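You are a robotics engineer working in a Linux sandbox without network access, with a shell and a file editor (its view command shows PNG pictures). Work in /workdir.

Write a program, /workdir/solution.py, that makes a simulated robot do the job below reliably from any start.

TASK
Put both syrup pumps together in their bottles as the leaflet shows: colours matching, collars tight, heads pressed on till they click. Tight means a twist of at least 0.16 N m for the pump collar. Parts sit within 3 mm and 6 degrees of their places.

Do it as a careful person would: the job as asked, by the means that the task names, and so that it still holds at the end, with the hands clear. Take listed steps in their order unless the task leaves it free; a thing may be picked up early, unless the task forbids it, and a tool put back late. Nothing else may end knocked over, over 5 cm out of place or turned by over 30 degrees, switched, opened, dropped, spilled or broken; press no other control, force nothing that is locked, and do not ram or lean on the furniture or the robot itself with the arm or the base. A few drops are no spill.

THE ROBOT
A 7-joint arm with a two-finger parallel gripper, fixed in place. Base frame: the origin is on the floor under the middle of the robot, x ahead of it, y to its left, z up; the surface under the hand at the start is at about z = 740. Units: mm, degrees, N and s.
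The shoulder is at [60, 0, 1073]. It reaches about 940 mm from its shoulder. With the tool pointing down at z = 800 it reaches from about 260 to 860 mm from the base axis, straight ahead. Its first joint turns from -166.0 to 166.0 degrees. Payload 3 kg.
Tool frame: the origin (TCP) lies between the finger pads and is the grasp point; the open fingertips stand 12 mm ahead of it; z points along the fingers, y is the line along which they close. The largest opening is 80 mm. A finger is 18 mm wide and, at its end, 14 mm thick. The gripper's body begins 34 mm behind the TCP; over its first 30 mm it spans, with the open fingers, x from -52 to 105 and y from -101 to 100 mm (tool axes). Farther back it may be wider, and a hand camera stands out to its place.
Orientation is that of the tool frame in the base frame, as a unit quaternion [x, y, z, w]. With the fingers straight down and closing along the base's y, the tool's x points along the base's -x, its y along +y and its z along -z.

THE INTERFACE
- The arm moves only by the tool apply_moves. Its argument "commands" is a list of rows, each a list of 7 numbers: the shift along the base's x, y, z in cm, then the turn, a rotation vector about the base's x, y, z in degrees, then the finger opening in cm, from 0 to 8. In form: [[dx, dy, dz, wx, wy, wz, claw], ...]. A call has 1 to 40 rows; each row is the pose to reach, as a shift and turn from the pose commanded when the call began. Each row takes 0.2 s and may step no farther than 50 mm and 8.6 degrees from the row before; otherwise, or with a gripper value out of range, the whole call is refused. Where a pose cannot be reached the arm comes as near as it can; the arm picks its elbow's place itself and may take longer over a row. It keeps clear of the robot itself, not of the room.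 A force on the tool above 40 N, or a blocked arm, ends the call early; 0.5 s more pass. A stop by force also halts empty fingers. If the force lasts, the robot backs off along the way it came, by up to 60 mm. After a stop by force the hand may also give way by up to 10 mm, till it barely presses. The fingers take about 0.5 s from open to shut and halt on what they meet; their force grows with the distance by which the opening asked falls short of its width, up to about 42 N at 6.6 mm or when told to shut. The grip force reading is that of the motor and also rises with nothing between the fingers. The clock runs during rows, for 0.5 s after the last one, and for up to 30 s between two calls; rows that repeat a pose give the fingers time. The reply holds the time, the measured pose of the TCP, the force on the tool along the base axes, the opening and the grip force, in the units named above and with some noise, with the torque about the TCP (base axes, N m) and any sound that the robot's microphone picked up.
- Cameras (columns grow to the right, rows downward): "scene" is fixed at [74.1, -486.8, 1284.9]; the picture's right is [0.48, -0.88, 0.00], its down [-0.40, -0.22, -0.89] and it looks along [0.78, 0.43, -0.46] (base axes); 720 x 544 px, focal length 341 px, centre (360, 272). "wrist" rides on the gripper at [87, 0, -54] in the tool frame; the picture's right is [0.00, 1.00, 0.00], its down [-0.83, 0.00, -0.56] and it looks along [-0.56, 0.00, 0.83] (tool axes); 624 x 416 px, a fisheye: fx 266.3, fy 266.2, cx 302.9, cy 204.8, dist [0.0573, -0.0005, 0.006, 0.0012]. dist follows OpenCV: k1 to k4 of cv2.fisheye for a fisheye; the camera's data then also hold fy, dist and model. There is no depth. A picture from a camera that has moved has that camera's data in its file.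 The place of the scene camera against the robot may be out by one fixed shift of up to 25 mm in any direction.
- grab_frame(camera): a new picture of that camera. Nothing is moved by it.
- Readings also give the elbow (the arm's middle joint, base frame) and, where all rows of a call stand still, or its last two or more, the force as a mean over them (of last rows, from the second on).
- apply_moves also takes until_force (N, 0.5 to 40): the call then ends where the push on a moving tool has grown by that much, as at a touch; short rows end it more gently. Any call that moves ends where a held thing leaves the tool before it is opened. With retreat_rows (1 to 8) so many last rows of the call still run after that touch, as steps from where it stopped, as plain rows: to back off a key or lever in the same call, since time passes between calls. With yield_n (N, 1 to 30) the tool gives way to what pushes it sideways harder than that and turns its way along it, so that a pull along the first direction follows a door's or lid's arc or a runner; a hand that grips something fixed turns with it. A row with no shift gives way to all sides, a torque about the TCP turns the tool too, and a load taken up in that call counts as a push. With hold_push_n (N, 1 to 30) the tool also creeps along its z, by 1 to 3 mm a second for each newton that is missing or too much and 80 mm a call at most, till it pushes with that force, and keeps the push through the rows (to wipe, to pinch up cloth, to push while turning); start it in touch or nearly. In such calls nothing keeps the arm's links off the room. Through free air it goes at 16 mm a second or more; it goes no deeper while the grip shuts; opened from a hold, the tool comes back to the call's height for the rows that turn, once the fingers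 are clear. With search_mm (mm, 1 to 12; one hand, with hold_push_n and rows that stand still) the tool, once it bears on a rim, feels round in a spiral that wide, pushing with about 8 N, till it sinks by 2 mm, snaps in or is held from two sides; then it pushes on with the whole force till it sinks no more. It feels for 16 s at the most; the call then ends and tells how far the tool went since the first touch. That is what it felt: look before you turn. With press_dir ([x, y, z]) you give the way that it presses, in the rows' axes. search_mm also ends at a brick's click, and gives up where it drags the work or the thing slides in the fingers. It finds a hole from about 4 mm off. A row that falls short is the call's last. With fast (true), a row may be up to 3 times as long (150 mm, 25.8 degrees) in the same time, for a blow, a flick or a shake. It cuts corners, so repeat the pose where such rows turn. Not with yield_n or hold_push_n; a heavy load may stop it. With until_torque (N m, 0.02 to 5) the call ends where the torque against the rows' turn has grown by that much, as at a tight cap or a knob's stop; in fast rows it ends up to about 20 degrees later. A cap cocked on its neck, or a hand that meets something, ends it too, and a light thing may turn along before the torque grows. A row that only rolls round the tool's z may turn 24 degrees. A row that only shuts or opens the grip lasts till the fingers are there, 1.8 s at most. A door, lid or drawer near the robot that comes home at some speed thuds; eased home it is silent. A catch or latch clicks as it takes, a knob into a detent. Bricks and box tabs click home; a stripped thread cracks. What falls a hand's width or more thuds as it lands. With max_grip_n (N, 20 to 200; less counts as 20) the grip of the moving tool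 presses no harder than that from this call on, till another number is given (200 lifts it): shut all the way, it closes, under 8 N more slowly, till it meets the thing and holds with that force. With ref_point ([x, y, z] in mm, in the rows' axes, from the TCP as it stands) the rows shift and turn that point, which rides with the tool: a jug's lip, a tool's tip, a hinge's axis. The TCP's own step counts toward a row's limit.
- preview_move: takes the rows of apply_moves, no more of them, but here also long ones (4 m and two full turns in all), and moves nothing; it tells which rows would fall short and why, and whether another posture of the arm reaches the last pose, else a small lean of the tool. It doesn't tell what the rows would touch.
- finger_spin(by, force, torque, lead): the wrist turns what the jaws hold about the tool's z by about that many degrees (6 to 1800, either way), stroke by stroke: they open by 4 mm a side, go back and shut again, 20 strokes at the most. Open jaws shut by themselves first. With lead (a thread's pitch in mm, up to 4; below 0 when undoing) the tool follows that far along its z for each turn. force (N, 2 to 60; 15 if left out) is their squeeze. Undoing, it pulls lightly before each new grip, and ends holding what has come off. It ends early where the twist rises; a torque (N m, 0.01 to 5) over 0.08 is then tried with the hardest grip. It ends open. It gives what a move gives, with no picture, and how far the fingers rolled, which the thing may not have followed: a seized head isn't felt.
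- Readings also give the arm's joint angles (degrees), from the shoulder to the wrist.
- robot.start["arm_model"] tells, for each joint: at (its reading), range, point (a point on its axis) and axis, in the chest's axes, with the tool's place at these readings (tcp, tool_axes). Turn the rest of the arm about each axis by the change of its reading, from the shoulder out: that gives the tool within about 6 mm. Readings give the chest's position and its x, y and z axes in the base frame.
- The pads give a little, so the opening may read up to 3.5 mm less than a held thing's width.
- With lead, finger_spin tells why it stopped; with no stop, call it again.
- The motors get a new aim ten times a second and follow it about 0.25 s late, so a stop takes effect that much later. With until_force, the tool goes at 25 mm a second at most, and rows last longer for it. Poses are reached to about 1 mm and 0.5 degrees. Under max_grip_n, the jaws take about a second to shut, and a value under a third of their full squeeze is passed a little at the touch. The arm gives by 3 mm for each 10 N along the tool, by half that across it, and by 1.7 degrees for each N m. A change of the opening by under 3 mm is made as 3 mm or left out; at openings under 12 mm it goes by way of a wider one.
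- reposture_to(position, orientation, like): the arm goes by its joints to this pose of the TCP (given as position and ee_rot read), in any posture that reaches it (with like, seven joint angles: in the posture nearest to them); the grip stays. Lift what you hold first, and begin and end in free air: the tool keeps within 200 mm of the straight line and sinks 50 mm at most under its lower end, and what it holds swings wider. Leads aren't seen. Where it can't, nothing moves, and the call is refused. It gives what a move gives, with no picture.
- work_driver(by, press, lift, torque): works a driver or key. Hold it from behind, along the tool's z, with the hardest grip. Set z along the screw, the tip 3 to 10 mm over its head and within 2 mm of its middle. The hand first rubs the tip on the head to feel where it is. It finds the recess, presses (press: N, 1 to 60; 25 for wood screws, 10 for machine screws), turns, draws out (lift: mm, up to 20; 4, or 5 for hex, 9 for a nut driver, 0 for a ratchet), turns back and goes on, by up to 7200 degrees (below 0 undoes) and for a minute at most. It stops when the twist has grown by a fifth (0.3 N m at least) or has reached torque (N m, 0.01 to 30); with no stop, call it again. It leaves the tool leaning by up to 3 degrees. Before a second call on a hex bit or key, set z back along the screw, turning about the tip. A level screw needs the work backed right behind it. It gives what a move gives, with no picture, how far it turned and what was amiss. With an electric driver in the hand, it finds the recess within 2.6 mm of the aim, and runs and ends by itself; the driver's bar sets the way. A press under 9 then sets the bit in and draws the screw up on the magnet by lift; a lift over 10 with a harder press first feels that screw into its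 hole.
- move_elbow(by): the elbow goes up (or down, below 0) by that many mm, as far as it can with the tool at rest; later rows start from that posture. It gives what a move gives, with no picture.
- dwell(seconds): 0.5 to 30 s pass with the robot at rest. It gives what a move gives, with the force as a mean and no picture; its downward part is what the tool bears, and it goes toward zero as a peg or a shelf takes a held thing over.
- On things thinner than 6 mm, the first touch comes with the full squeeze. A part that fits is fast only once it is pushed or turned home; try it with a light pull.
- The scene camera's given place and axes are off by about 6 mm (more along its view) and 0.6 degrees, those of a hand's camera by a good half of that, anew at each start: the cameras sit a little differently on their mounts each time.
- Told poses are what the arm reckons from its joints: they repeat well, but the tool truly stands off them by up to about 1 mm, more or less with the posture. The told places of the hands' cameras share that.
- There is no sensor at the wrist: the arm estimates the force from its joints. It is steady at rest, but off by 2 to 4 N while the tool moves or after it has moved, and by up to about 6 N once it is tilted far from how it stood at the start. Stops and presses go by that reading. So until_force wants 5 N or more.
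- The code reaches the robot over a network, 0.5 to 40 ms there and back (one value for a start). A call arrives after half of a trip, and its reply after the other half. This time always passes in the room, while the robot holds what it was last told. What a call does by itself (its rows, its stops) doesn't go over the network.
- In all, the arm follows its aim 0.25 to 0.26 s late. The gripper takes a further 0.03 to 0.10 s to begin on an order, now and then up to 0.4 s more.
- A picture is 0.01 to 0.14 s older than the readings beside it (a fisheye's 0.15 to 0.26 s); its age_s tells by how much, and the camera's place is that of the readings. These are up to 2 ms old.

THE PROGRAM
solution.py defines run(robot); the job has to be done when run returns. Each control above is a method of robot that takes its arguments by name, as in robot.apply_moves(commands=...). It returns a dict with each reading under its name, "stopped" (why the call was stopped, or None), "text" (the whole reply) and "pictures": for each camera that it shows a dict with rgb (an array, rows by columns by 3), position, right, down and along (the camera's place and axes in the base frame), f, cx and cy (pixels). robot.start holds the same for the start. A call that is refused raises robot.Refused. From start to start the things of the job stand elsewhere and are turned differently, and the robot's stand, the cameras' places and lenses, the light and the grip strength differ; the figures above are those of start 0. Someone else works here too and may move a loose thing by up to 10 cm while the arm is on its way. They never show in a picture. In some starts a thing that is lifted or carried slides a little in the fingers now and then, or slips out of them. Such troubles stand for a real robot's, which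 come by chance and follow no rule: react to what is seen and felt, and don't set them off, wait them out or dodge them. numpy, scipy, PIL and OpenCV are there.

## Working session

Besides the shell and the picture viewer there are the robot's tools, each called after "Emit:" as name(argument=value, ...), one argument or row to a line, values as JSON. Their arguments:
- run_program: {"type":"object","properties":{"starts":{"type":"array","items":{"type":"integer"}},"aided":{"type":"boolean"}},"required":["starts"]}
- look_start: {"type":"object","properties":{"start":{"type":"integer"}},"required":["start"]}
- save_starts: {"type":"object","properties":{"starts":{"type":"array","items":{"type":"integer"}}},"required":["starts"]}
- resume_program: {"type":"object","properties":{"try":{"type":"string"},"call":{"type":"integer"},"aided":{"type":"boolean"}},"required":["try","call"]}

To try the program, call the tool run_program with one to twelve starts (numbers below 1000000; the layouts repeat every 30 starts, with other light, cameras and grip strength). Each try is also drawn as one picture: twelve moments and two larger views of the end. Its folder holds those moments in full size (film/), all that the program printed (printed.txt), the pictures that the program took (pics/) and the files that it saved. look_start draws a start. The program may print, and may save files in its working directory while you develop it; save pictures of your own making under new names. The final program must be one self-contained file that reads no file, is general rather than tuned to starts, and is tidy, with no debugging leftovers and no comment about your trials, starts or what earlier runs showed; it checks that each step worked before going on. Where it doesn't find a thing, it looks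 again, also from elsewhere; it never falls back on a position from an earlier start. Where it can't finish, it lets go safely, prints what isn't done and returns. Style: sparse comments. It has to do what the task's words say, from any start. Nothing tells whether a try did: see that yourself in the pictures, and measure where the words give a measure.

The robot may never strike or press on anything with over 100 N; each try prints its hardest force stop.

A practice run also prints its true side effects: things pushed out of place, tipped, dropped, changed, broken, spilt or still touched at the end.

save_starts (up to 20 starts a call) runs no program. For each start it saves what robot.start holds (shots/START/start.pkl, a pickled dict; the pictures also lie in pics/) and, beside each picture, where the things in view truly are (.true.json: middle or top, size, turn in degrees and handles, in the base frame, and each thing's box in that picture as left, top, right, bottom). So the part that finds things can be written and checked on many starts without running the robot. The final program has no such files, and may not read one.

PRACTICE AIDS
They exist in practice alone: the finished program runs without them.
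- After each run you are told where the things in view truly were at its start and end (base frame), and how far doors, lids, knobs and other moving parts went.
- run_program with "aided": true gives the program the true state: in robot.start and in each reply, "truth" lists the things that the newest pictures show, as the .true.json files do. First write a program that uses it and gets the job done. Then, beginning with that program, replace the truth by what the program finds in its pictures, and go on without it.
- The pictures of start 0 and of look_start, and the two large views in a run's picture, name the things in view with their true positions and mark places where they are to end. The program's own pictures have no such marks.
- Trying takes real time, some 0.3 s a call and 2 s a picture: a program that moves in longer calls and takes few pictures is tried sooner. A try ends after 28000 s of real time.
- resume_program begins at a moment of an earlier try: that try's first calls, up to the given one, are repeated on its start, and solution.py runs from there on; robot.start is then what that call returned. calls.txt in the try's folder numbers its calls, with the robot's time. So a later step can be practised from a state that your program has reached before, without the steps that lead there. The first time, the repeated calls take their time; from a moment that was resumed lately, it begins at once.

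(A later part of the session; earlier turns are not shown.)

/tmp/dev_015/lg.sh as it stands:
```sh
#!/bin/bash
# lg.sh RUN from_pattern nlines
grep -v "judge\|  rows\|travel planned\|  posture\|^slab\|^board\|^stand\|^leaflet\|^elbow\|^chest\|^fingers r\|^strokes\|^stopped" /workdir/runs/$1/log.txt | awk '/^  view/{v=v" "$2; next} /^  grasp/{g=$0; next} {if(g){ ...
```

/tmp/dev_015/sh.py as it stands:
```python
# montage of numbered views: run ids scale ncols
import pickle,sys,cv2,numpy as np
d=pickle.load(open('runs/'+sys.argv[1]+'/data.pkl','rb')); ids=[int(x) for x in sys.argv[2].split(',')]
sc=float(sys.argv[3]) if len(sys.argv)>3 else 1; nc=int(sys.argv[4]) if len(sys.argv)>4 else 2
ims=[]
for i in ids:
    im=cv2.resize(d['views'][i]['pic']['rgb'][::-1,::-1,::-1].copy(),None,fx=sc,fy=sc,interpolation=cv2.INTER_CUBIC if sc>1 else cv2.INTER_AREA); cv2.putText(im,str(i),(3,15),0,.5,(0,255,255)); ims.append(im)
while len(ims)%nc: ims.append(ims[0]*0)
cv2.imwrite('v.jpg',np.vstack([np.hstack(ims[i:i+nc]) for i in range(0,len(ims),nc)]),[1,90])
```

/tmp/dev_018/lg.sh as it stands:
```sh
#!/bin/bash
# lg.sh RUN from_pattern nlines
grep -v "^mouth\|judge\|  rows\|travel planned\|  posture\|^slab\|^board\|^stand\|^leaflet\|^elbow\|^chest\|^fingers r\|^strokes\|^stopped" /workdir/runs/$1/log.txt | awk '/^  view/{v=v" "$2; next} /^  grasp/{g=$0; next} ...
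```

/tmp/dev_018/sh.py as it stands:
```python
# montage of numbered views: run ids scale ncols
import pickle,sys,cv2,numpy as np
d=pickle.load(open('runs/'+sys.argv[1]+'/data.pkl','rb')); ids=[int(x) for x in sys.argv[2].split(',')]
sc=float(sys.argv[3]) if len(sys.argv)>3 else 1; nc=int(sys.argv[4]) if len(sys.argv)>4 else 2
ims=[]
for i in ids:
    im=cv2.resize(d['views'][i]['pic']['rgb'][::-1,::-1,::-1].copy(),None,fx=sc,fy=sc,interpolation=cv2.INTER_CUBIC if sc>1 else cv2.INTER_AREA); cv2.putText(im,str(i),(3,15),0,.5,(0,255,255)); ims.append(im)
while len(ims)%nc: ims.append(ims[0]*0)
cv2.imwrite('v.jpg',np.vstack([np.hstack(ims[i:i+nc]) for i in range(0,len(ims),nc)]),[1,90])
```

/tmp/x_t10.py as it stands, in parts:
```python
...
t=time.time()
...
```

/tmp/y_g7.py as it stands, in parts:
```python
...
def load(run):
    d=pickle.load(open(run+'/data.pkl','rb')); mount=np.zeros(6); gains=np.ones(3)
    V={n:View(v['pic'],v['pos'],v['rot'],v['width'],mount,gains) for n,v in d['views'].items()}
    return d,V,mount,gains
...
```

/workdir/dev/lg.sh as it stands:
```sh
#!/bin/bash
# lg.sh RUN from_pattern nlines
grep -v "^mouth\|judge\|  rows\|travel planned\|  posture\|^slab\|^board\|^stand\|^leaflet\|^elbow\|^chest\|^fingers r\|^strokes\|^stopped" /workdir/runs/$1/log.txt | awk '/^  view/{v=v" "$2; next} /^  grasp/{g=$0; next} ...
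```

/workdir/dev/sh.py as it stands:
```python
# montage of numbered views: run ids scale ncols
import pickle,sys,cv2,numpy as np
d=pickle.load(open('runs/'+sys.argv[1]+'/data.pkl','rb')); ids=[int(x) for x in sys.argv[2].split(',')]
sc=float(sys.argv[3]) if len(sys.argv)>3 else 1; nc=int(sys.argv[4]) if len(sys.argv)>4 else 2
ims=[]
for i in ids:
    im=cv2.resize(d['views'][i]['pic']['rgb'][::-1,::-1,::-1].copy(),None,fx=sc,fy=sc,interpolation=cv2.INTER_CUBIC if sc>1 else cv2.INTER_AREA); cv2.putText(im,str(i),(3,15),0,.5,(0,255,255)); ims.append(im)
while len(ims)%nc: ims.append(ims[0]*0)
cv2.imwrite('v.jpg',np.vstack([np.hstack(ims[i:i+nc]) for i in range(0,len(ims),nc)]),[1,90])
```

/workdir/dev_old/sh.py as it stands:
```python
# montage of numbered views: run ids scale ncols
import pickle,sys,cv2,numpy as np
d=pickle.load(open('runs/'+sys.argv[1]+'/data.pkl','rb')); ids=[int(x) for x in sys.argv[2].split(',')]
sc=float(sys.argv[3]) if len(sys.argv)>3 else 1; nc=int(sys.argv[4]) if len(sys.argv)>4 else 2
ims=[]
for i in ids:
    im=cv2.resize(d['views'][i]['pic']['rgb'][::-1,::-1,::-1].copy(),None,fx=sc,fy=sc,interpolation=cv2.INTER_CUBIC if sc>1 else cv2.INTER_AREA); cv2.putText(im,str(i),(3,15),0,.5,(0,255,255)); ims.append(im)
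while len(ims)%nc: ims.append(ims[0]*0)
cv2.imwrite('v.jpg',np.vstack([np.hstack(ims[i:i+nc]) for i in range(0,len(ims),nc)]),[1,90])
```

Emit:
run_program(
  starts=[54,55,30,31,32,33,36,37,38,39,40,42],
  aided=true,
)

```text
start 54: the program ran to its end; ended at 692 s after 281 calls; force stops 0; side effects: none; picture: runs/020_start54/film.png
truly, at the start (base frame, mm): syrup stand middle [631.0, 92.0, 803.0], turned -97.0 degrees; pump barrel middle [581.0, -162.0, 761.0], turned -148.0 degrees; pump spring middle [521.0, -194.0, 764.0], turned 45.0 degrees; red plunger middle [682.0, -105.0, 774.0], turned -127.0 degrees; pump barrel middle [445.0, -192.0, 754.0], turned 48.0 degrees; pump spring middle [611.0, -304.0, 764.0], turned -99.0 degrees; green plunger middle [742.0, -215.0, 774.0], turned 163.0 degrees; pump collar middle [670.0, 330.0, 760.0], turned 90.0 degrees; red pump head middle [555.0, 430.0, 756.0], turned 90.0 degrees; pump collar middle [670.0, 430.0, 760.0], turned 90.0 degrees; green pump head middle [555.0, 330.0, 756.0], turned 90.0 degrees; drying board middle [610.0, -200.0, 782.0], turned 90.0 degrees; syrup pump leaflet middle [354.0, 90.0, 873.0], turned 91.0 degrees
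truly, at the end (base frame, mm): syrup stand middle [631.0, 92.0, 803.0], turned -97.0 degrees; red plunger middle [639.0, 154.0, 893.0], turned -90.0 degrees; pump collar middle [623.0, 31.0, 871.0], turned 85.0 degrees; red pump head middle [624.0, 155.0, 918.0], turned -97.0 degrees; pump collar middle [638.0, 154.0, 870.0], turned 68.0 degrees; green pump head middle [608.0, 33.0, 917.0], turned -98.0 degrees; syrup pump leaflet middle [354.0, 90.0, 873.0], turned 91.0 degrees; drying board middle [610.0, -200.0, 782.0], turned 90.0 degrees
truly, parts that move: snack box back wall turns from 90 (shut) to 0 (open) degrees: 0 at the start, 0 to 0 on the way, 0 at the end; snack box left back ear turns from 90 (shut) to 0 (open) degrees: 0 at the start, 0 to 0 on the way, 0 at the end
  MOVE barrel [-6.5  7.6  0.3] [ 475.8 -229.   763.1] 7.0 10.3 cost 14.8 [395.4 443.4 762.1] real 1425

start 55: the program ran to its end; ended at 733 s after 315 calls; force stops 0; side effects: none; picture: runs/020_start55/film.png
truly, at the start (base frame, mm): syrup stand middle [642.0, 152.0, 803.0], turned 89.0 degrees; pump barrel middle [699.0, -125.0, 761.0], turned -173.0 degrees; pump spring middle [561.0, -275.0, 764.0], turned -177.0 degrees; red plunger middle [850.0, -208.0, 747.0], turned -89.0 degrees; pump barrel middle [519.0, -227.0, 760.0], turned 21.0 degrees; pump spring middle [662.0, -254.0, 764.0], turned -146.0 degrees; green plunger middle [807.0, -263.0, 774.0], turned -167.0 degrees; pump collar middle [720.0, 380.0, 760.0], turned 90.0 degrees; red pump head middle [605.0, 480.0, 756.0], turned 90.0 degrees; pump collar middle [720.0, 480.0, 760.0], turned 90.0 degrees; green pump head middle [605.0, 380.0, 756.0], turned 90.0 degrees;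 syrup pump leaflet middle [394.0, 134.0, 873.0], turned 90.0 degrees
truly, at the end (base frame, mm): syrup stand middle [643.0, 152.0, 803.0], turned 89.0 degrees; pump collar middle [642.0, 90.0, 871.0], turned 64.0 degrees; red pump head middle [656.0, 90.0, 918.0], turned 89.0 degrees; pump collar middle [644.0, 214.0, 870.0], turned 90.0 degrees; green pump head middle [659.0, 214.0, 918.0], turned 90.0 degrees; syrup pump leaflet middle [394.0, 134.0, 873.0], turned 90.0 degrees; pump tray middle [660.0, 430.0, 746.0], turned 90.0 degrees
  SEARCH 970.5 [ -0.1  -5.4 970.5] None
DROP stopped in row 4: the held thing left the tool; the commanded pose is now the measured one [ 661.5 -254.5
TROUBLE the spring slipped out
  MOVE red plunger [ 9.9  0.5 -1.1] [ 854.  -209.   755.7] 11.0 11.0 cost 7.4 [ 715.  -141.5  765.1]
  SEARCH 860.7 [ -0.3   0.4 860.7] stopped in row 5: it sank and bears again, or is held from two sides; the c
  MEND real 1480

start 30: the program ran to its end; ended at 655 s after 273 calls; force stops 0; side effects: none; picture: runs/020_start30/film.png
truly, at the start (base frame, mm): syrup stand middle [650.0, 58.0, 803.0], turned -21.0 degrees; pump barrel middle [549.0, -368.0, 761.0], turned 116.0 degrees; pump spring middle [632.0, -247.0, 764.0], turned -24.0 degrees; red plunger middle [687.0, -160.0, 774.0], turned 178.0 degrees; pump barrel middle [581.0, -288.0, 761.0], turned -145.0 degrees; pump spring middle [522.0, -228.0, 764.0], turned 158.0 degrees; green plunger middle [766.0, -262.0, 774.0], turned -46.0 degrees; pump collar middle [670.0, 280.0, 760.0], turned 90.0 degrees; red pump head middle [555.0, 380.0, 756.0], turned 90.0 degrees; pump collar middle [670.0, 380.0, 760.0], turned 90.0 degrees; green pump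 head middle [555.0, 280.0, 756.0], turned 90.0 degrees; syrup pump leaflet middle [336.0, 25.0, 873.0], turned 90.0 degrees; drying board middle [623.0, -261.0, 782.0], turned 89.0 degrees
truly, at the end (base frame, mm): syrup stand middle [650.0, 57.0, 803.0], turned -21.0 degrees; pump collar middle [592.0, 80.0, 871.0], turned 57.0 degrees; red pump head middle [586.0, 66.0, 918.0], turned -22.0 degrees; pump collar middle [708.0, 35.0, 870.0], turned 54.0 degrees; green pump head middle [702.0, 21.0, 918.0], turned -21.0 degrees; syrup pump leaflet middle [336.0, 25.0, 873.0], turned 90.0 degrees; drying board middle [623.0, -261.0, 782.0], turned 89.0 degrees; pump tray middle [610.0, 330.0, 746.0], turned 90.0 degrees
  MOVE barrel [-5.9  8.   0.9] [ 593.4 -306.5  765.8] 7.0 7.0 cost 7.6 [575.4 -83.5 757.1] real 1311

start 31: the program ran to its end; ended at 807 s after 361 calls; force stops 0; side effects: none; picture: runs/020_start31/film.png
truly, at the start (base frame, mm): syrup stand middle [698.0, 214.0, 803.0], turned 170.0 degrees; pump barrel middle [717.0, -203.0, 760.0], turned -117.0 degrees; pump spring middle [502.0, -82.0, 755.0], turned 89.0 degrees; red plunger middle [775.0, -183.0, 774.0], turned 102.0 degrees; pump barrel middle [631.0, -86.0, 761.0], turned 70.0 degrees; pump spring middle [644.0, -149.0, 764.0], turned 179.0 degrees; green plunger middle [786.0, -232.0, 774.0], turned 9.0 degrees; pump collar middle [720.0, 430.0, 760.0], turned 90.0 degrees; red pump head middle [605.0, 530.0, 756.0], turned 90.0 degrees; pump collar middle [720.0, 530.0, 760.0], turned 90.0 degrees; green pump head middle [605.0, 430.0, 756.0], turned 90.0 degrees; syrup pump leaflet middle [388.0, 190.0, 873.0], turned 92.0 degrees; drying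 board middle [672.0, -91.0, 782.0], turned 89.0 degrees
truly, at the end (base frame, mm): syrup stand middle [698.0, 214.0, 803.0], turned 170.0 degrees; red plunger middle [760.0, 203.0, 893.0], turned 137.0 degrees; pump collar middle [759.0, 203.0, 870.0], turned 50.0 degrees; red pump head middle [762.0, 217.0, 918.0], turned 169.0 degrees; pump collar middle [637.0, 225.0, 870.0], turned 95.0 degrees; green pump head middle [640.0, 240.0, 918.0], turned 171.0 degrees; syrup pump leaflet middle [388.0, 190.0, 873.0], turned 92.0 degrees; pump tray middle [660.0, 480.0, 746.0], turned 90.0 degrees; drying board middle [672.0, -91.0, 782.0], turned 89.0 degrees
truly, parts that move: snack box right back ear turns from 90 (shut) to 0 (open) degrees: 0 at the start, 0 to 0 on the way, 0 at the end; snack box back wall turns from 90 (shut) to 0 (open) degrees: 0 at the start, 0 to 0 on the way, 0 at the end
TROUBLE the spring is no longer where it was
  SEARCH 860.0 [ -1.1  -0.1 860. ] stopped in row 5: it sank and bears again, or is held from two sides; the c
  MEND
TROUBLE the green head is no longer where it was real 1487

start 32: the program ran to its end; ended at 747 s after 336 calls; force stops 0; side effects: none; picture: runs/020_start32/film.png
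truly, at the start (base frame, mm): syrup stand middle [734.0, 134.0, 803.0], turned -173.0 degrees; pump barrel middle [754.0, -28.0, 761.0], turned -144.0 degrees; pump spring middle [576.0, -153.0, 764.0], turned -71.0 degrees; red plunger middle [784.0, -238.0, 774.0], turned 175.0 degrees; pump barrel middle [726.0, -125.0, 764.0], turned 40.0 degrees; pump spring middle [678.0, -204.0, 764.0], turned 74.0 degrees; green plunger middle [838.0, -121.0, 774.0], turned 154.0 degrees; pump collar middle [770.0, 380.0, 760.0], turned 90.0 degrees; red pump head middle [655.0, 480.0, 756.0], turned 90.0 degrees; pump collar middle [770.0, 480.0, 760.0], turned 90.0 degrees; green pump head middle [655.0, 380.0, 756.0], turned 90.0 degrees; syrup pump leaflet middle [438.0, 154.0, 873.0], turned 91.0 degrees; pump tray middle [710.0, 430.0, 746.0], turned 90.0 degrees
truly, at the end (base frame, mm): syrup stand middle [734.0, 134.0, 803.0], turned -173.0 degrees; red plunger middle [796.0, 141.0, 893.0], turned -178.0 degrees; pump collar middle [796.0, 142.0, 871.0], turned 84.0 degrees; red pump head middle [794.0, 156.0, 918.0], turned -174.0 degrees; pump collar middle [673.0, 127.0, 870.0], turned 112.0 degrees; green pump head middle [671.0, 142.0, 918.0], turned -174.0 degrees; syrup pump leaflet middle [438.0, 154.0, 873.0], turned 91.0 degrees; drying board middle [710.0, -150.0, 782.0], turned 90.0 degrees; pump tray middle [710.0, 430.0, 746.0], turned 90.0 degrees
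  MEND
  MEND
TROUBLE the green head is no longer where it was real 1412

start 33: the program ran to its end; ended at 598 s after 258 calls; force stops 0; side effects: none; picture: runs/020_start33/film.png
truly, at the start (base frame, mm): syrup stand middle [654.0, 17.0, 803.0], turned -7.0 degrees; pump barrel middle [515.0, -387.0, 760.0], turned -169.0 degrees; pump spring middle [518.0, -296.0, 764.0], turned -174.0 degrees; red plunger middle [739.0, -344.0, 774.0], turned -134.0 degrees; pump barrel middle [645.0, -249.0, 760.0], turned -135.0 degrees; pump spring middle [596.0, -349.0, 764.0], turned -39.0 degrees; green plunger middle [747.0, -146.0, 774.0], turned 96.0 degrees; pump collar middle [670.0, 280.0, 760.0], turned 90.0 degrees; red pump head middle [555.0, 380.0, 756.0], turned 90.0 degrees; pump collar middle [670.0, 380.0, 760.0], turned 90.0 degrees; green pump head middle [555.0, 280.0, 756.0], turned 90.0 degrees; syrup pump leaflet middle [345.0, 18.0, 873.0], turned 91.0 degrees; pump tray middle [610.0, 330.0, 746.0], turned 90.0 degrees
truly, at the end (base frame, mm): syrup stand middle [654.0, 16.0, 803.0], turned -7.0 degrees; red plunger middle [592.0, 25.0, 893.0], turned -106.0 degrees; pump collar middle [592.0, 24.0, 870.0], turned 97.0 degrees; red pump head middle [590.0, 11.0, 918.0], turned -7.0 degrees; pump collar middle [715.0, 9.0, 871.0], turned 70.0 degrees; green pump head middle [713.0, -7.0, 918.0], turned -7.0 degrees; drying board middle [645.0, -254.0, 782.0], turned 95.0 degrees; syrup pump leaflet middle [345.0, 18.0, 873.0], turned 91.0 degrees
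 real 1226

start 36: the program ran to its end; ended at 739 s after 303 calls; force stops 0; side effects: none; picture: runs/020_start36/film.png
truly, at the start (base frame, mm): syrup stand middle [659.0, 93.0, 803.0], turned -82.0 degrees; pump barrel middle [492.0, -126.0, 754.0], turned 143.0 degrees; pump spring middle [713.0, -273.0, 764.0], turned -163.0 degrees; red plunger middle [916.0, -173.0, 765.0], turned -84.0 degrees; pump barrel middle [541.0, -330.0, 761.0], turned -96.0 degrees; pump spring middle [643.0, -158.0, 764.0], turned -15.0 degrees; green plunger middle [784.0, -267.0, 774.0], turned -73.0 degrees; pump collar middle [720.0, 330.0, 760.0], turned 90.0 degrees; red pump head middle [605.0, 430.0, 756.0], turned 90.0 degrees; pump collar middle [720.0, 430.0, 760.0], turned 90.0 degrees; green pump head middle [605.0, 330.0, 756.0], turned 90.0 degrees; syrup pump leaflet middle [386.0, 100.0, 873.0], turned 90.0 degrees; drying board middle [660.0, -200.0, 782.0], turned 90.0 degrees
truly, at the end (base frame, mm): syrup stand middle [658.0, 93.0, 803.0], turned -82.0 degrees; red plunger middle [650.0, 154.0, 893.0], turned -42.0 degrees; pump collar middle [650.0, 154.0, 871.0], turned 69.0 degrees; red pump head middle [635.0, 152.0, 917.0], turned -82.0 degrees; pump collar middle [666.0, 31.0, 871.0], turned 17.0 degrees; green pump head middle [648.0, 29.0, 916.0], turned -82.0 degrees; syrup pump leaflet middle [386.0, 100.0, 873.0], turned 90.0 degrees; drying board middle [660.0, -200.0, 782.0], turned 90.0 degrees
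TROUBLE the fingers missed the barrel
TROUBLE the fingers missed the collar real 1411

start 37: the program ran to its end; ended at 669 s after 291 calls; force stops 0; side effects: none; picture: runs/020_start37/film.png
truly, at the start (base frame, mm): syrup stand middle [562.0, 42.0, 803.0], turned -72.0 degrees; pump barrel middle [662.0, -245.0, 760.0], turned -63.0 degrees; pump spring middle [463.0, -239.0, 764.0], turned -31.0 degrees; red plunger middle [769.0, -171.0, 765.0], turned 38.0 degrees; pump barrel middle [536.0, -388.0, 761.0], turned -38.0 degrees; pump spring middle [620.0, -348.0, 764.0], turned 79.0 degrees; green plunger middle [763.0, -101.0, 765.0], turned -168.0 degrees; pump collar middle [670.0, 280.0, 760.0], turned 90.0 degrees; red pump head middle [555.0, 380.0, 756.0], turned 90.0 degrees; pump collar middle [670.0, 380.0, 760.0], turned 90.0 degrees; green pump head middle [555.0, 280.0, 756.0], turned 90.0 degrees; syrup pump leaflet middle [334.0, 71.0, 873.0], turned 90.0 degrees; drying board middle [610.0, -250.0, 782.0], turned 90.0 degrees
truly, at the end (base frame, mm): syrup stand middle [562.0, 42.0, 803.0], turned -72.0 degrees; red plunger middle [543.0, 101.0, 893.0], turned 107.0 degrees; pump collar middle [543.0, 101.0, 871.0], turned 80.0 degrees; red pump head middle [529.0, 97.0, 918.0], turned -74.0 degrees; pump collar middle [581.0, -17.0, 871.0], turned 98.0 degrees; green pump head middle [567.0, -21.0, 917.0], turned -73.0 degrees; syrup pump leaflet middle [334.0, 71.0, 873.0], turned 90.0 degrees; drying board middle [610.0, -250.0, 782.0], turned 90.0 degrees
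DROP stopped in row 4: the held thing left the tool; the commanded pose is now the measured one [ 763.5 -101. 
TROUBLE the green plunger slipped out
  MEND real 1362

start 38: the program ran to its end; ended at 684 s after 300 calls; force stops 0; side effects: none; picture: runs/020_start38/film.png
truly, at the start (base frame, mm): syrup stand middle [693.0, -38.0, 803.0], turned -175.0 degrees; pump barrel middle [660.0, 378.0, 761.0], turned -10.0 degrees; pump spring middle [715.0, 319.0, 764.0], turned -55.0 degrees; red plunger middle [556.0, 75.0, 747.0], turned -177.0 degrees; pump barrel middle [833.0, 268.0, 762.0], turned 78.0 degrees; pump spring middle [835.0, 317.0, 764.0], turned -162.0 degrees; green plunger middle [456.0, 302.0, 765.0], turned 166.0 degrees; pump collar middle [630.0, -280.0, 760.0], turned -90.0 degrees; red pump head middle [745.0, -380.0, 756.0], turned -90.0 degrees; pump collar middle [630.0, -380.0, 760.0], turned -90.0 degrees; green pump head middle [745.0, -280.0, 756.0], turned -90.0 degrees; drying board middle [690.0, 250.0, 782.0], turned -90.0 degrees
truly, at the end (base frame, mm): syrup stand middle [693.0, -38.0, 803.0], turned -175.0 degrees; pump barrel middle [755.0, -31.0, 819.0], turned 167.0 degrees; red plunger middle [556.0, 75.0, 747.0], turned -177.0 degrees; pump barrel middle [833.0, 268.0, 762.0], turned 78.0 degrees; pump spring middle [835.0, 317.0, 764.0], turned -162.0 degrees; green plunger middle [456.0, 302.0, 765.0], turned 166.0 degrees; pump collar middle [630.0, -280.0, 760.0], turned -90.0 degrees; red pump head middle [745.0, -380.0, 756.0], turned -90.0 degrees; pump collar middle [630.0, -380.0, 760.0], turned -90.0 degrees; green pump head middle [745.0, -280.0, 756.0], turned -90.0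 degrees; drying board middle [690.0, 250.0, 782.0], turned -90.0 degrees; syrup pump leaflet middle [950.0, -40.0, 873.0], turned -90.0 degrees
Stopped because the barrel is not to be found. Not done: barrel (green bottle), spring (red bottle), spring (green bottle), plunger (red bottle), plunger (green bottle), collar (red bottle), collar (green bottle), head (red bottle), head (green bottle).
 real 1262

start 39: the program ran to its end; ended at 639 s after 281 calls; force stops 0; side effects: none; picture: runs/020_start39/film.png
truly, at the start (base frame, mm): syrup stand middle [745.0, 58.0, 803.0], turned -157.0 degrees; pump barrel middle [505.0, -370.0, 754.0], turned -62.0 degrees; pump spring middle [693.0, -333.0, 764.0], turned -34.0 degrees; red plunger middle [801.0, -174.0, 774.0], turned 126.0 degrees; pump barrel middle [605.0, -209.0, 760.0], turned 141.0 degrees; pump spring middle [628.0, -322.0, 764.0], turned -8.0 degrees; green plunger middle [793.0, -215.0, 774.0], turned 166.0 degrees; pump collar middle [720.0, 280.0, 760.0], turned 90.0 degrees; red pump head middle [605.0, 380.0, 756.0], turned 90.0 degrees; pump collar middle [720.0, 380.0, 760.0], turned 90.0 degrees; green pump head middle [605.0, 280.0, 756.0], turned 90.0 degrees; syrup pump leaflet middle [394.0, 67.0, 873.0], turned 92.0 degrees
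truly, at the end (base frame, mm): syrup stand middle [743.0, 57.0, 803.0], turned -158.0 degrees; red plunger middle [801.0, 81.0, 893.0], turned 138.0 degrees; pump collar middle [800.0, 81.0, 871.0], turned 28.0 degrees; red pump head middle [795.0, 95.0, 918.0], turned -157.0 degrees; pump collar middle [686.0, 34.0, 870.0], turned 37.0 degrees; green pump head middle [680.0, 47.0, 918.0], turned -159.0 degrees; syrup pump leaflet middle [394.0, 67.0, 873.0], turned 92.0 degrees; drying board middle [660.0, -250.0, 782.0], turned 90.0 degrees; pump tray middle [660.0, 330.0, 746.0], turned 90.0 degrees
truly, parts that move: snack box right back ear turns from 90 (shut) to 0 (open) degrees: 0 at the start, 0 to 0 on the way, 0 at the end; snack box back wall turns from 90 (shut) to 0 (open) degrees: 0 at the start, 0 to 0 on the way, 0 at the end; snack box left back ear turns from 90 (shut) to 0 (open) degrees: 0 at the start, 0 to 0 on the way, 0 at the end
  MEND real 1363

start 40: the program ran to its end; ended at 612 s after 260 calls; force stops 0; side effects: none; picture: runs/020_start40/film.png
truly, at the start (base frame, mm): syrup stand middle [632.0, 43.0, 803.0], turned 165.0 degrees; pump barrel middle [486.0, -258.0, 761.0], turned -180.0 degrees; pump spring middle [559.0, -205.0, 764.0], turned -177.0 degrees; red plunger middle [721.0, -288.0, 774.0], turned -119.0 degrees; pump barrel middle [556.0, -288.0, 761.0], turned 168.0 degrees; pump spring middle [645.0, -412.0, 747.0], turned -172.0 degrees; green plunger middle [770.0, -309.0, 765.0], turned -48.0 degrees; pump collar middle [670.0, 280.0, 760.0], turned 90.0 degrees; red pump head middle [555.0, 380.0, 756.0], turned 90.0 degrees; pump collar middle [670.0, 380.0, 760.0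], turned 90.0 degrees; green pump head middle [555.0, 280.0, 756.0], turned 90.0 degrees; syrup pump leaflet middle [339.0, 16.0, 873.0], turned 90.0 degrees; pump tray middle [610.0, 330.0, 746.0], turned 90.0 degrees
truly, at the end (base frame, mm): syrup stand middle [632.0, 43.0, 803.0], turned 165.0 degrees; red plunger middle [692.0, 26.0, 893.0], turned -74.0 degrees; pump collar middle [692.0, 27.0, 871.0], turned 79.0 degrees; red pump head middle [696.0, 41.0, 918.0], turned 166.0 degrees; pump collar middle [572.0, 59.0, 871.0], turned 36.0 degrees; green pump head middle [576.0, 73.0, 918.0], turned 166.0 degrees; syrup pump leaflet middle [339.0, 16.0, 873.0], turned 90.0 degrees; pump tray middle [610.0, 330.0, 746.0], turned 90.0 degrees; drying board middle [610.0, -250.0, 782.0], turned 90.0 degrees
 real 1268

start 42: the program ran to its end; ended at 642 s after 264 calls; force stops 0; side effects: none; picture: runs/020_start42/film.png
truly, at the start (base frame, mm): syrup stand middle [581.0, 107.0, 803.0], turned 25.0 degrees; pump barrel middle [673.0, 423.0, 764.0], turned 43.0 degrees; pump spring middle [679.0, 370.0, 764.0], turned -20.0 degrees; red plunger middle [474.0, 250.0, 765.0], turned -161.0 degrees; pump barrel middle [591.0, 362.0, 761.0], turned 7.0 degrees; green plunger middle [421.0, 422.0, 765.0], turned 149.0 degrees; pump collar middle [580.0, -130.0, 760.0], turned -90.0 degrees; red pump head middle [695.0, -230.0, 756.0], turned -90.0 degrees; pump collar middle [580.0, -230.0, 760.0], turned -90.0 degrees; green pump head middle [695.0, -130.0, 756.0], turned -90.0 degrees; pump tray middle [640.0, -180.0, 746.0], turned -90.0 degrees
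truly, at the end (base frame, mm): syrup stand middle [581.0, 106.0, 803.0], turned 24.0 degrees; red plunger middle [525.0, 80.0, 893.0], turned 178.0 degrees; green plunger middle [638.0, 131.0, 893.0], turned 80.0 degrees; pump collar middle [638.0, 132.0, 871.0], turned -90.0 degrees; red pump head middle [531.0, 67.0, 918.0], turned 24.0 degrees; pump collar middle [525.0, 80.0, 871.0], turned -85.0 degrees; green pump head middle [643.0, 118.0, 918.0], turned 24.0 degrees; syrup pump leaflet middle [911.0, 110.0, 873.0], turned -89.0 degrees; drying board middle [640.0, 400.0, 782.0], turned -90.0 degrees; pump tray middle [640.0, -180.0, 746.0], turned -90.0 degrees
  MOVE barrel [ 6.8 -7.3  0.3] [660.2 436.7 765.1] 7.0 7.0 cost 5.3 [587.2 388.9 765.4]
  SEARCH 860.0 [ -0.4   0.8 859.9] stopped in row 5: it sank and bears again, or is held from two sides; the c real 1329
```

```bash
cd /workdir; dev/lg.sh 020_start36 '## head green' 40 200; grep -A14 "## head green" runs/020_start36/log.txt | tail -1 >/dev/null; tail -32 runs/020_start36/log.txt | grep rows | cut -c1-170; grep -B12 "TROUBLE" runs/020_start36/log.txt | grep -v "view\|travel" | cut -c1-200
```

```text
## head green 688.1 call 273
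 grasp green head cost 2.8 lean 0.0 h 18.0 open 51.2 [589.5 330.1 762.] [0. 0. -10.] [10. 0.3 0.]
 before grasp [0.5 -0.5 0.2] [-0. 0.1 -1.8] 0.79 1.00 err [0. -0.4 0.1] tilt 0 yaw 90.0 <v 73>
 held [-0.6 -0. 17.5] [0. 0. -10.] 32.0
 in hand [0.1 0.1 -0.] [0. 0.2 -0.4] 0.89 err [-0.6 -0.2 0.2] tilt 0 yaw -82.0 nominal err [-0.6 -0.4 0.1] tilt 0 yaw -82.0 <v 74>
 stack [-0.5 0.1 0.] 0.90 0.38
 lowered to 911.3 [0.3 -0.6 1.] 32.0
 pressed 905.6 [-0.6 0.4 13.3] True
 follow [-0.8 -0. 0.] [-0.7 -0. 0.] 0.86 <v 75 76 77>
 inspect green head [-4.1 -0.2 -0.6] [0.7 -4.2 0.3] 0.84 err [-1.3 0.2 0.2] tilt 7 yaw -82.0
  rows 2  [666.8  31.5 953.7] off [ 0.8 -0.   0.2] F [-0.1  2.7  0. ] w 32.0 t 710.1 AG 120.7  
  rows 2  [665.4  31.8 953.8] off [-0.1  0.3  0.1] F [0.6 1.3 0.1] w 32.0 t 711.4 AG 120.6  
  rows 4 {'until_force': 7} [665.4  31.4 940.5] off [-0.1 -0.1 -0. ] F [-0.3  1.7  3.1] w 32.0 t 712.7 AG 107.5  
  rows 10 {'until_force': 7} [666.2  32.  928.8] off [0.7 0.5 6.3] F [ 0.3 -0.6  1. ] w 32.0 t 715.2 AG 96.1 stopped in row 10: the force on the tool changed by as much a
  rows 3  [666.7  31.9 928.5] off [ 0.5 -0.1  2.7] F [-0.8 -0.9  7. ] w 32.0 t 716.3 AG 95.3  
  rows 3  [666.7  32.  928.3] off [0.5 0.  5.5] F [-0.1 -0.6 10.4] w 32.0 t 717.4 AG 94.8  
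  rows 3  [667.1  31.6 927.3] off [ 0.9 -0.4  7.5] F [-1.  -0.5 15.4] w 32.0 t 718.5 AG 94.2  
  rows 3  [667.   31.9 923.1] off [ 0.8 -0.1  6.3] F [-0.6  0.4 13.3] w 32.0 t 719.6 AG 90.0  snap
  rows 2  [667.   31.9 923.5] off [0.  0.  0.1] F [0.3 0.3 2.3] w 32.0 t 720.6 AG 90.7  
  rows 2  [667.   31.9 923.5] off [0.  0.  0.1] F [0.2 0.4 2.1] w 49.2 t 721.7 AG 78.2  
  rows 4  [667.4  31.8 964. ] off [ 0.2 -0.   0.6] F [0.  0.8 0.3] w 49.2 t 723.0 AG 118.3  
  rows 5  [667.2  31.  973. ] off [-0.1 -0.7 -0.1] F [-0.5  1.7  0.9] w 49.2 t 724.8 AG 127.4  
  rows 11  [666.5  31.4 995.3] off [ 0.1 -0.2  0.3] F [ 0.2  1.3 -0.2] w 49.2 t 729.1 AG 149.4  
  rows 13  [666.3  31.6 994.8] off [-0.1 -0.  -0.2] F [0.3 0.9 1.4] w 49.2 t 732.6 AG 149.6  
  rows 13  [666.6  32.  994.8] off [ 0.2  0.4 -0.2] F [-1.1  0.1  1.1] w 49.2 t 736.0 AG 148.6  
  rows 3  [ 666.5   31.5 1045.4] off [ 0.  -0.2  0.5] F [ 0.3  0.5 -0.8] w 49.2 t 738.7 AG 199.3  
  posture [ -9.   8.  -1. 125.  21.  59.  34.] [-0.   0.   0.4] 173.9 None
  rows 17  [ 428.5 -201.8  840.4] off [-0.2 -0.1 -0.5] F [1.7 1.3 1.1] w 41.2 t 177.9 AG 88.6  
  posture [-43.  16.  -1. 141.  62.  60.  49.] [ 0.1 -0.1 -0.3] 179.0 None
  rows 3  [ 428.8 -201.4  792.6] off [0.4 0.1 0.2] F [ 1.4 -0.2  1.2] w 41.2 t 180.2 AG 60.0  
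  before grasp [-0.  -0.5  0.1] [-0.3  0.3  0.1] 0.89 1.00 err [-0.8 -0.1  1.2] tilt 88 yaw 143.0
  rows 2  [ 431.6 -197.   787.7] off [-0.  -0.3  0.4] F [1.4 0.2 1.9] w 41.2 t 181.4 AG 55.3  
  rows 12 {'until_force': 9} [ 444.3 -176.   767.5] off [-0.1 -0.4  0.4] F [1.4 0.1 0.6] w 41.2 t 184.3 AG 35.1  
  rows 2  [ 444.2 -176.   767.5] off [-0.2 -0.3  0.3] F [1.6 0.1 0.6] w 0.0 t 185.4 AG 35.1  
  held [ 6.  -0.  23.3] [-6.4 -0.  -7.7] 0.0
TROUBLE the fingers missed the barrel
--
  follow [-1.1 -0.4  0. ] [-0.7 -0.4  0. ] 0.75
  inspect collar [-0.5 -0.2 -0.3] [-0.1 -0.   0. ] 0.93 err [-0.6  0.3 -0.8] tilt 0 yaw 69.0
## collar green 513.2 call 204
  grasp collar cost 2.8 lean 0.0 h 35.0 open 61.0 [719.5 430.1 779. ] [  0.   0. -10.] [-5.  -8.7  0. ]
  rows 10  [719.3 430.1 818.2] off [-0.2 -0.  -0.8] F [1.3 0.5 1.9] w 59.2 t 517.0 AG 62.0  
  before grasp [-0.1 -0.  -0.1] [0.1 0.  0. ] 0.88 1.00 err [-0.5  0.1  0.4] tilt 0 yaw 90.0
  rows 2  [719.5 430.1 811.8] off [0.  0.  0.8] F [0.8 0.7 1. ] w 59.2 t 518.2 AG 58.3  
  rows 12 {'until_force': 9} [719.6 430.2 779. ] off [0.1 0.1 0. ] F [1.4 1.  2.2] w 59.2 t 521.1 AG 36.7  
  rows 2  [719.7 430.3 779.2] off [0.2 0.2 0.2] F [1.4 1.1 2.2] w 0.0 t 522.5 AG 36.7  
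  held [ 0.2 -0.  35.1] [ -0.   0. -10.] 0.0
TROUBLE the fingers missed the collar
```

```bash
cd /workdir; grep -v "rows\|travel\|posture" runs/020_start38/log.txt | grep -v "^  view" | cut -c1-150 | head -70; cat dev/d_wfind.py | sed -n '/^class Hunt/,$p'
```

```text
## barrel red 1.4 call 1
stand 0.8 [705.  -55.1] 184.0
stand 0.9 [692.7 -50.8] 184.0
slab blue 0.8 [ 690.7 -330.8] 0.5
slab wood 0.5 [687.7 247.2] -0.5
board [np.float32(0.66), np.float32(0.09), np.float32(0.22), np.float32(0.08)]
leaflet 0.6
mount [28.6 51.1 -4.6 -1.9  3.8  0.3] (np.float32(0.8323452), np.float64(0.999999999999308))
board [np.float32(0.77)]
     judge red head [ 761.1 -379.3  761.6] [-3.6  9.3  0.5] 0.59 1.15
     judge red head [ 760.1 -370.9  763.1] [ 1.  -9.8  1.8] 0.60 1.18
     judge red head [ 761.  -378.3  756. ] [ 0.  0. 10.] 0.80 1.80
     judge red head [ 763.2 -381.   756. ] [ -0.  -0. -10.] 0.53 1.06
found red head [ 761.  -378.3  756. ] [ 0.  0. 10.] 1.80 err [1.  1.3 0. ] tilt 0 yaw -90.0
     judge green head [ 759.5 -279.4  763.6] [-2.   9.5  2.6] 0.59 1.19
     judge green head [ 758.1 -269.5  765. ] [ 1.6 -9.8  0.9] 0.59 1.17
     judge green head [ 760. -278.  756.] [ 0.  0. 10.] 0.80 1.74
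found green head [ 760. -278.  756.] [ 0.  0. 10.] 1.74 err [-0.   1.2  0. ] tilt 0 yaw -90.0
     judge collar [ 631.  -277.9  762. ] [ 1.1 -9.6 -2.4] 0.83 1.22
     judge collar [ 630.5 -279.1  760.5] [ 0.  0. 10.] 0.90 1.91
     judge collar [ 631.1 -279.5  760.2] [-1.1  9.7  2.1] 0.83 0.97
     judge collar [ 630.5 -279.1  760.5] [  0.  -0. -10.] 0.90 1.36
found collar [ 630.5 -279.1  760.5] [ 0.  0. 10.] 1.91 err [0.5 0.9 0.5] tilt 0 yaw -90.0
     judge collar [ 631.6 -376.3  762.6] [-9.2 -3.4 -2.1] 0.80 1.24
     judge collar [ 630.8 -379.   760.5] [ 0.  0. 10.] 0.85 1.83
     judge collar [ 631.3 -377.7  761.5] [9.3 3.1 2.1] 0.80 0.97
     judge collar [ 630.8 -379.1  760.5] [  0.  -0. -10.] 0.85 1.29
found collar [ 630.8 -379.   760.5] [ 0.  0. 10.] 1.83 err [0.8 1.  0.5] tilt 0 yaw -90.0
     judge barrel [659.  379.  760.3] [-1.7 -9.8  0.9] 0.68 1.45
found barrel [659.  379.  760.3] [-1.7 -9.8  0.9] 1.45 err [-1.   1.  -0.7] tilt 85 yaw -10.0
     judge barrel [832.4 269.6 761.4] [ 9.8 -1.8 -1.3] 0.47 1.16
     judge barrel [817.2 269.2 762.5] [-9.7  2.  -1.4] 0.44 0.65
     judge barrel [790.7 -38.5 760.6] [ 1.3 -9.9 -0.6] 0.41 0.62
     judge barrel [790.5 156.6 757.7] [-9.8  1.9  0.2] 0.29 0.40
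     judge barrel [738.5 308.7 768. ] [-9.4 -2.6 -2. ] 0.31 0.55
     judge barrel [788.1 166.  753.2] [-9.9  0.2  1.1] 0.27 0.38
     judge barrel [836.6 275.8 754.2] [ 9.7 -2.3 -0.8] 0.52 1.01
     judge barrel [803.5 273.1 762.2] [-10.   -0.    0.3] 0.36 0.58
     judge barrel [807.6 -23.6 746.7] [-0.  -9.9  1.2] 0.40 0.61
     judge red plunger [557.   76.1 747.2] [ -0.  -10.   -0.8] 0.76 1.55
found red plunger [557.   76.1 747.2] [ -0.  -10.   -0.8] 1.55 err [1.  1.1 0.2] tilt 94 yaw -177.0
     judge green plunger [455.3 302.9 764.8] [ 0.  0. 10.] 0.83 1.57
found green plunger [455.3 302.9 764.8] [ 0.  0. 10.] 1.57 err [-0.7  0.9 -0.2] tilt 0 yaw 166.0
     judge spring [714.5 320.1 764. ] [ 0.  0. 10.] 0.77 2.11
found spring [714.5 320.1 764. ] [ 0.  0. 10.] 2.11 err [-0.5  1.1  0. ] tilt 0 yaw -55.0
     judge spring [833.1 318.1 764. ] [ 0.  0. 10.] 0.53 2.10
found spring [833.1 318.1 764. ] [ 0.  0. 10.] 2.10 err [-1.9  1.1  0. ] tilt 0 yaw -162.0
     judge barrel [824.4 267.8 765. ] [-9.7  1.9 -1.7] 0.41 0.60
     judge barrel [821.3 266.7 764.9] [-9.9  1.2 -1.1] 0.43 0.62
     judge barrel [744.6 311.1 757.9] [-9.8 -1.2  1.3] 0.33 0.52
     judge barrel [806.4 167.1 760.5] [-10.   -0.1  -0.8] 0.33 0.47
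     judge barrel [735.9 307.4 760.4] [-9.8 -1.7  1.3] 0.33 0.62
     judge barrel [830.5 263.7 770.7] [-9.9  1.3 -0.9] 0.46 0.68
  grasp barrel cost 10.1 lean 50.0 h -14.7 open 41.6 [653.5 347.6 766.2] [ 1.   5.6 -8.2] [1.4 8.1 5.7]
  before grasp [-0.5  1.1 -0.1] [-0.1  0.   0.5] 0.85 1.00 err [-1.5  2.1 -0.8] tilt 85 yaw -10.0
  held [-13.4   0.   -7.2] [-7.7  0.  -6.4] 23.0
  in hand [ 0.3  0.  -0.5] [-0.1 -0.5  0. ] 0.88 err [ 0.5  2.  -0.4] tilt 0 yaw 158.0 nominal err [ 0.6  2.2 -0.4] tilt 0 yaw 158.0
  stack [-0.2  0.1  0. ] 0.77 0.64
  lowered to 895.8 [ 2.9 -2.2  1.9] 23.0
  follow [0. 0. 0.] [ 0.  -0.1  0. ] 0.77
  inspect barrel [-0.4  0.8 -0. ] [-0.2  0.1  0. ] 0.87 err [-0.2  1.  -0. ] tilt 0 yaw 167.0
## barrel green 204.4 call 88
     judge barrel [802.  158.  757.1] [-9.3  3.4  1.4] 0.40 0.60
     judge barrel [579.  577.4 753.6] [ 9.8 -1.8 -0.2] 0.33 0.48
     judge barrel [749.6 642.3 748.2] [-6.4 -7.6  1.1] 0.37 0.69
     judge barrel [831.  277.4 757.6] [-9.9  1.1  0.5] 0.37 0.76
     judge barrel [593.7 577.4 748.2] [ 9.7 -2.2  0.8] 0.33 0.49
     judge barrel [819.1 619.9 753.9] [-5.  -8.6  0. ] 0.32 0.50
     judge barrel [820.8 279.7 759.2] [-9.9  1.6  0.1] 0.46 0.83
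     judge barrel [751.8 652.9 755.4] [-6.2 -7.8 -1.2] 0.34 0.60
class Hunt:
    """The search for one kind of part in some pictures."""

    def __init__(self, room, views, kind, colour):
        self.room, self.views, self.kind, self.colour, self.others = room, views, kind, colour, room.things
        cue = cue_of(Thing(kind, UP, None, colour))
        alike = [t for t in self.others if colour in (None, t.colour)]
        sheet = leaflet_edges(room.leaflet, 6, 30 if colour else 0)[0]
        self.images = {v: v.masked(cue, alike, sheet) for v in views}

    def places(self, centre, half):
        """Where something like the part shows within a square, the likeliest first."""
        points, plan = from_above(self.views, self.images.values(), centre, half, 4, (754, 766), SPOTS[self.kind][0])
        plan[np.abs(norm(points - self.room.kin.shoulder[:2]) - 600) > 370] = 0
        peaks = (plan == ndimage.maximum_filter(plan, 7)) & (plan > 0.04)
        worth = plan[peaks] / (1 + (norm(points[peaks] - centre[:2]) / 400) ** 2)
        found = []
        for place in points[peaks][np.argsort(-worth)[:10]]:
            score, part = max(self.poses(np.append(place, 760)), key=lambda f: f[0], default=(0, None))
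            if score > 0.15:
                found.append((score / (1 + (norm(place - centre[:2]) / 700) ** 2), part.at(SPOTS[self.kind][1])))
        return [place for _, place in sorted(found, key=lambda f: -f[0])]

    def poses(self, place):
        views = nearest_views(self.views, place)
        return [best_pose(views, [self.images[v] for v in views], poses)
                for poses in resting(self.room, self.kind, self.colour, place) if views]

    def judge(self, place):
        """The part's likeliest pose at a place, and a mark for it: the higher, the surer it is there."""
        best, poses, views = (0, None), self.poses(place), nearest_views(self.views, place)
        if self.kind == "collar":
            poses += [(score, part.flipped()) for score, part in poses]
        for score, part in poses:
            if score > 0.6 * max(s for s, _ in poses):
                part = settle(self.room, part, views, self.others)
                if not self.colour and any(t.blocks(part.middle, part.middle[None] + 0.1, 1) for t in self.room.loose):
                    continue
                mark = score + support([part], views, self.others)[0] + 0.07 * (abs(part.axis[2]) > 0.9)
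                if self.kind == "spring":
                    mark += np.mean([coils(view, part) for view in views[:2]]) + 0.2
                if self.kind == "collar":
                    mark += 0.15 * (holed(views, part) - 0.6)
                mark += 0.15 * (self.kind == "head")
                log("     judge", part, part.middle, part.axis * 10, "%.2f %.2f" % (score, mark))
                best = max(best, (mark, part), key=lambda f: f[0])
        return best
```

```bash
cd /workdir; grep -h "inspect.*head" runs/0{19,20}_start*/log.txt | cut -c10-120; python - <<'EOF'
import pickle
d=pickle.load(open('/workdir/runs/020_start36/data.pkl','rb'))
for i in (71,72,74,75,77):
    print(i,[(t['name'][-12:],t['centre'],t['tilt']) for t in d['views'][i]['truth'] if abs(t['centre'][1]-31)<15 and t['centre'][2]>810])
EOF
python dev/sh.py 020_start36 "74,75,76,77" 1 2
```

```text
 red head [-0.  -0.2 -0.6] [-0.   0.7  0. ] 0.79 err [-0.6 -0.6 -0.6] tilt 0 yaw 27.0
 green head [-0.4 -0.4 -0.4] [0.4 0.5 0.4] 0.79 err [-0.1 -0.5 -0.5] tilt 2 yaw 27.0
 red head [-0.  -0.5 -0.1] [-0.3  0.1 -0.3] 0.79 err [ 0.2 -0.2 -0. ] tilt 0 yaw -22.0
 green head [-0.  -0.5 -0.4] [0.6 0.6 0.1] 0.82 err [-0.3 -0.1 -0.5] tilt 0 yaw -22.0
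 red head [-0.6  0.1 -0.4] [0.7 0.2 0.8] 0.80 err [-1.1 -0.7 -0.3] tilt 1 yaw 169.0
 green head [-0.1  0.2  0.2] [0.5 0.1 0.5] 0.80 err [-1.  -0.6  0.3] tilt 1 yaw 169.0
 red head [-0.3  0.1 -0.6] [ 0.5  0.5 -1.1] 0.80 err [-0.7  0.3  0.5] tilt 2 yaw -79.0
 green head [-1.  -0.1 -0.4] [-0.1  1.  -0.2] 0.82 err [-0.5 -0.5 -0.1] tilt 0 yaw -78.0
 red head [-0.   1.6 -0.5] [-3.4 -0.   1.3] 0.70 err [ 1.3  0.2 -0.6] tilt 4 yaw -7.0
 green head [-0.2 -0.9 -0.6] [-0.3 -0.2 -0.9] 0.78 err [ 0.5  0.3 -0.5] tilt 1 yaw -8.0
 red head [-1.   0.4  0. ] [ 0.7 -0.5  1. ] 0.80 err [-0.3 -0.2  0.2] tilt 1 yaw 166.0
 green head [-0.3 -0.  -0.4] [ 0.6 -0.8  0. ] 0.80 err [ 0.  -0.3 -0.2] tilt 2 yaw 166.0
 red head [-0.3  0.5 -0.7] [-0.6  0.2  0.6] 0.80 err [-0.2 -0.1 -0.8] tilt 0 yaw 88.0
 green head [ 0.3 -0.6 -0.6] [-0.2 -0.6 -0.4] 0.79 err [-0.2 -0.5 -0.5] tilt 1 yaw 88.0
 red head [-0.6 -0.1 -0.5] [-0.6 -0.7 -0.9] 0.80 err [ 0.2 -0.5 -0.3] tilt 0 yaw 9.0
 green head [-0.2 -0.9 -0.4] [0.1 0.2 0.5] 0.84 err [-0.5 -1.4 -0.4] tilt 1 yaw 10.0
 red head [ 0.5  1.4 -1.2] [-0.   0.1  0.9] 0.72 err [-0.1 -0.4 -1.2] tilt 1 yaw 4.0
 green head [ 0.3  0.4 -0.8] [-0.2  0.7  0.5] 0.79 err [-0.6 -0.2 -0.7] tilt 0 yaw 4.0
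 red head [ 0.3  0.5 -0.1] [-0.5  0.7 -1.4] 0.77 err [-0.3 -0.4  1. ] tilt 1 yaw -8.0
 green head [-0.1 -0.4 -0.4] [-0.2  1.4  1.1] 0.83 err [ 0.1 -0.5 -0.3] tilt 0 yaw -6.0
 red head [-0.1  0.1 -0.7] [-0.5  0.1 -0.1] 0.80 err [-0.  -0.3 -0.6] tilt 0 yaw -16.0
 green head [-0.3 -0.3 -0.5] [-0.3 -0.3 -0.2] 0.83 err [-0.   0.6 -0.4] tilt 1 yaw -15.0
 red head [-0.7 -0.7 -0.6] [-0.  -0.3  0.1] 0.80 err [-0.2 -1.  -0.7] tilt 1 yaw -22.0
 green head [-0.2 -0.3 -0.5] [-0.6 -0.3  0.1] 0.83 err [-0.2 -0.5 -0.4] tilt 1 yaw -21.0
 red head [-0.3  0.  -0.3] [ 0.4 -0.9 -0.7] 0.73 err [ 0.4  0.7 -0.1] tilt 2 yaw 169.0
 green head [-0.1  0.3 -0.3] [-0.2 -0.2  0.9] 0.71 err [ 0.2  0.3 -0.4] tilt 0 yaw 171.0
 red head [-0.7 -0.3 -1.1] [ 0.7  1.1 -1. ] 0.81 err [-0.3  0.2 -0.9] tilt 0 yaw -174.0
 green head [ 0.6 -0.1 -0.7] [ 0.4  0.1 -0.3] 0.81 err [ 0.4 -0.5 -0.6] tilt 1 yaw -174.0
 red head [-0.1  1.  -0.1] [-1.5 -0.2 -1. ] 0.76 err [-0.9 -1.7  0.3] tilt 1 yaw -7.0
 green head [ 0.1 -1.2 -0.4] [-0.6  0.4  0.7] 0.80 err [-0.1 -1.3 -0.3] tilt 1 yaw -7.0
 red head [-1.1 -0.4 -0.6] [ 0.4 -0.  -0.6] 0.79 err [-1.   0.2  0.4] tilt 1 yaw -82.0
 green head [-4.1 -0.2 -0.6] [ 0.7 -4.2  0.3] 0.84 err [-1.3  0.2  0.2] tilt 7 yaw -82.0
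 red head [-0.2  0.1 -1. ] [ 0.1  0.8 -8.4] 0.82 err [1.  0.6 0.2] tilt 1 yaw -80.0
 red head [-0.2  0.  -0.9] [-0.2  1.6 -1.9] 0.81 err [ 0.5 -0.1 -0.5] tilt 1 yaw -74.0
 green head [-0.5 -0.1 -0.7] [-0.4  0.6 -1.1] 0.84 err [-0.2 -0.5  0.5] tilt 1 yaw -73.0
 red head [ 1.1 -0.7 -0.8] [ 0.5  0.4 -5.3] 0.80 err [-0.4 -0.1 -0.6] tilt 1 yaw -163.0
 red head [ 0.4  0.1 -0.6] [0.2 0.9 0.6] 0.77 err [-0.5  0.2 -0.5] tilt 0 yaw -157.0
 green head [-0.  -0.  -0.6] [ 0.4  0.2 -1.3] 0.79 err [-0.1  0.6 -0.4] tilt 1 yaw -159.0
 red head [-0.4 -0.7  0. ] [ 0.3 -0.1  0.3] 0.78 err [-0.5 -0.6  0.1] tilt 1 yaw 166.0
 green head [-0.5  0.3  0.1] [ 0.1 -0.9  0.8] 0.80 err [-0.8  0.1  0.2] tilt 2 yaw 166.0
 red head [ 0.9 -0.7 -1. ] [-0.   0.1  1.4] 0.83 err [ 1.4 -0.6 -1. ] tilt 0 yaw 24.0
 green head [ 0.1 -1.2 -0.6] [ 0.1 -0.   0.7] 0.84 err [ 1.3 -1.  -0.6] tilt 0 yaw 24.0
 red head [-0.1 -0.5 -0.9] [0.4 0.8 0.5] 0.78 err [-0.2 -0.4 -0.7] tilt 0 yaw -97.0
 green head [-0.5 -0.  -1. ] [ 0.3 -0.2 -0.7] 0.81 err [-0.2 -0.7 -0.1] tilt 1 yaw -98.0
 red head [-0.4 -0.6 -0.6] [-0.4  0.7  1.2] 0.84 err [ 0.2 -0.  -0.8] tilt 1 yaw 89.0
 green head [ 0.1 -0.7 -0.5] [-0.8 -0.1  2.4] 0.79 err [ 0.1  0.2 -0.5] tilt 1 yaw 90.0
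71 [('pump barrel', [666.0, 32.0, 819.0], 0), ('pump spring', [665.0, 32.0, 853.0], 0), ('reen plunger', [667.0, 32.0, 893.0], 0), ('pump collar', [666.0, 31.0, 871.0], 0)]
72 [('pump barrel', [666.0, 32.0, 819.0], 0), ('pump spring', [665.0, 32.0, 853.0], 0), ('reen plunger', [667.0, 32.0, 893.0], 0), ('pump collar', [666.0, 31.0, 871.0], 0)]
74 [('pump barrel', [666.0, 32.0, 819.0], 0), ('pump spring', [665.0, 32.0, 853.0], 0), ('reen plunger', [667.0, 32.0, 893.0], 0), ('pump collar', [666.0, 31.0, 871.0], 0), ('en pump head', [653.0, 30.0, 948.0], 0)]
75 [('pump barrel', [667.0, 32.0, 819.0], 0), ('pump spring', [665.0, 32.0, 853.0], 0), ('reen plunger', [665.0, 32.0, 893.0], 5), ('pump collar', [666.0, 31.0, 871.0], 0), ('en pump head', [648.0, 29.0, 916.0], 7)]
77 [('pump barrel', [667.0, 32.0, 819.0], 0), ('pump spring', [665.0, 32.0, 853.0], 0), ('reen plunger', [665.0, 32.0, 893.0], 5), ('pump collar', [666.0, 31.0, 871.0], 0), ('en pump head', [648.0, 29.0, 916.0], 7)]
```

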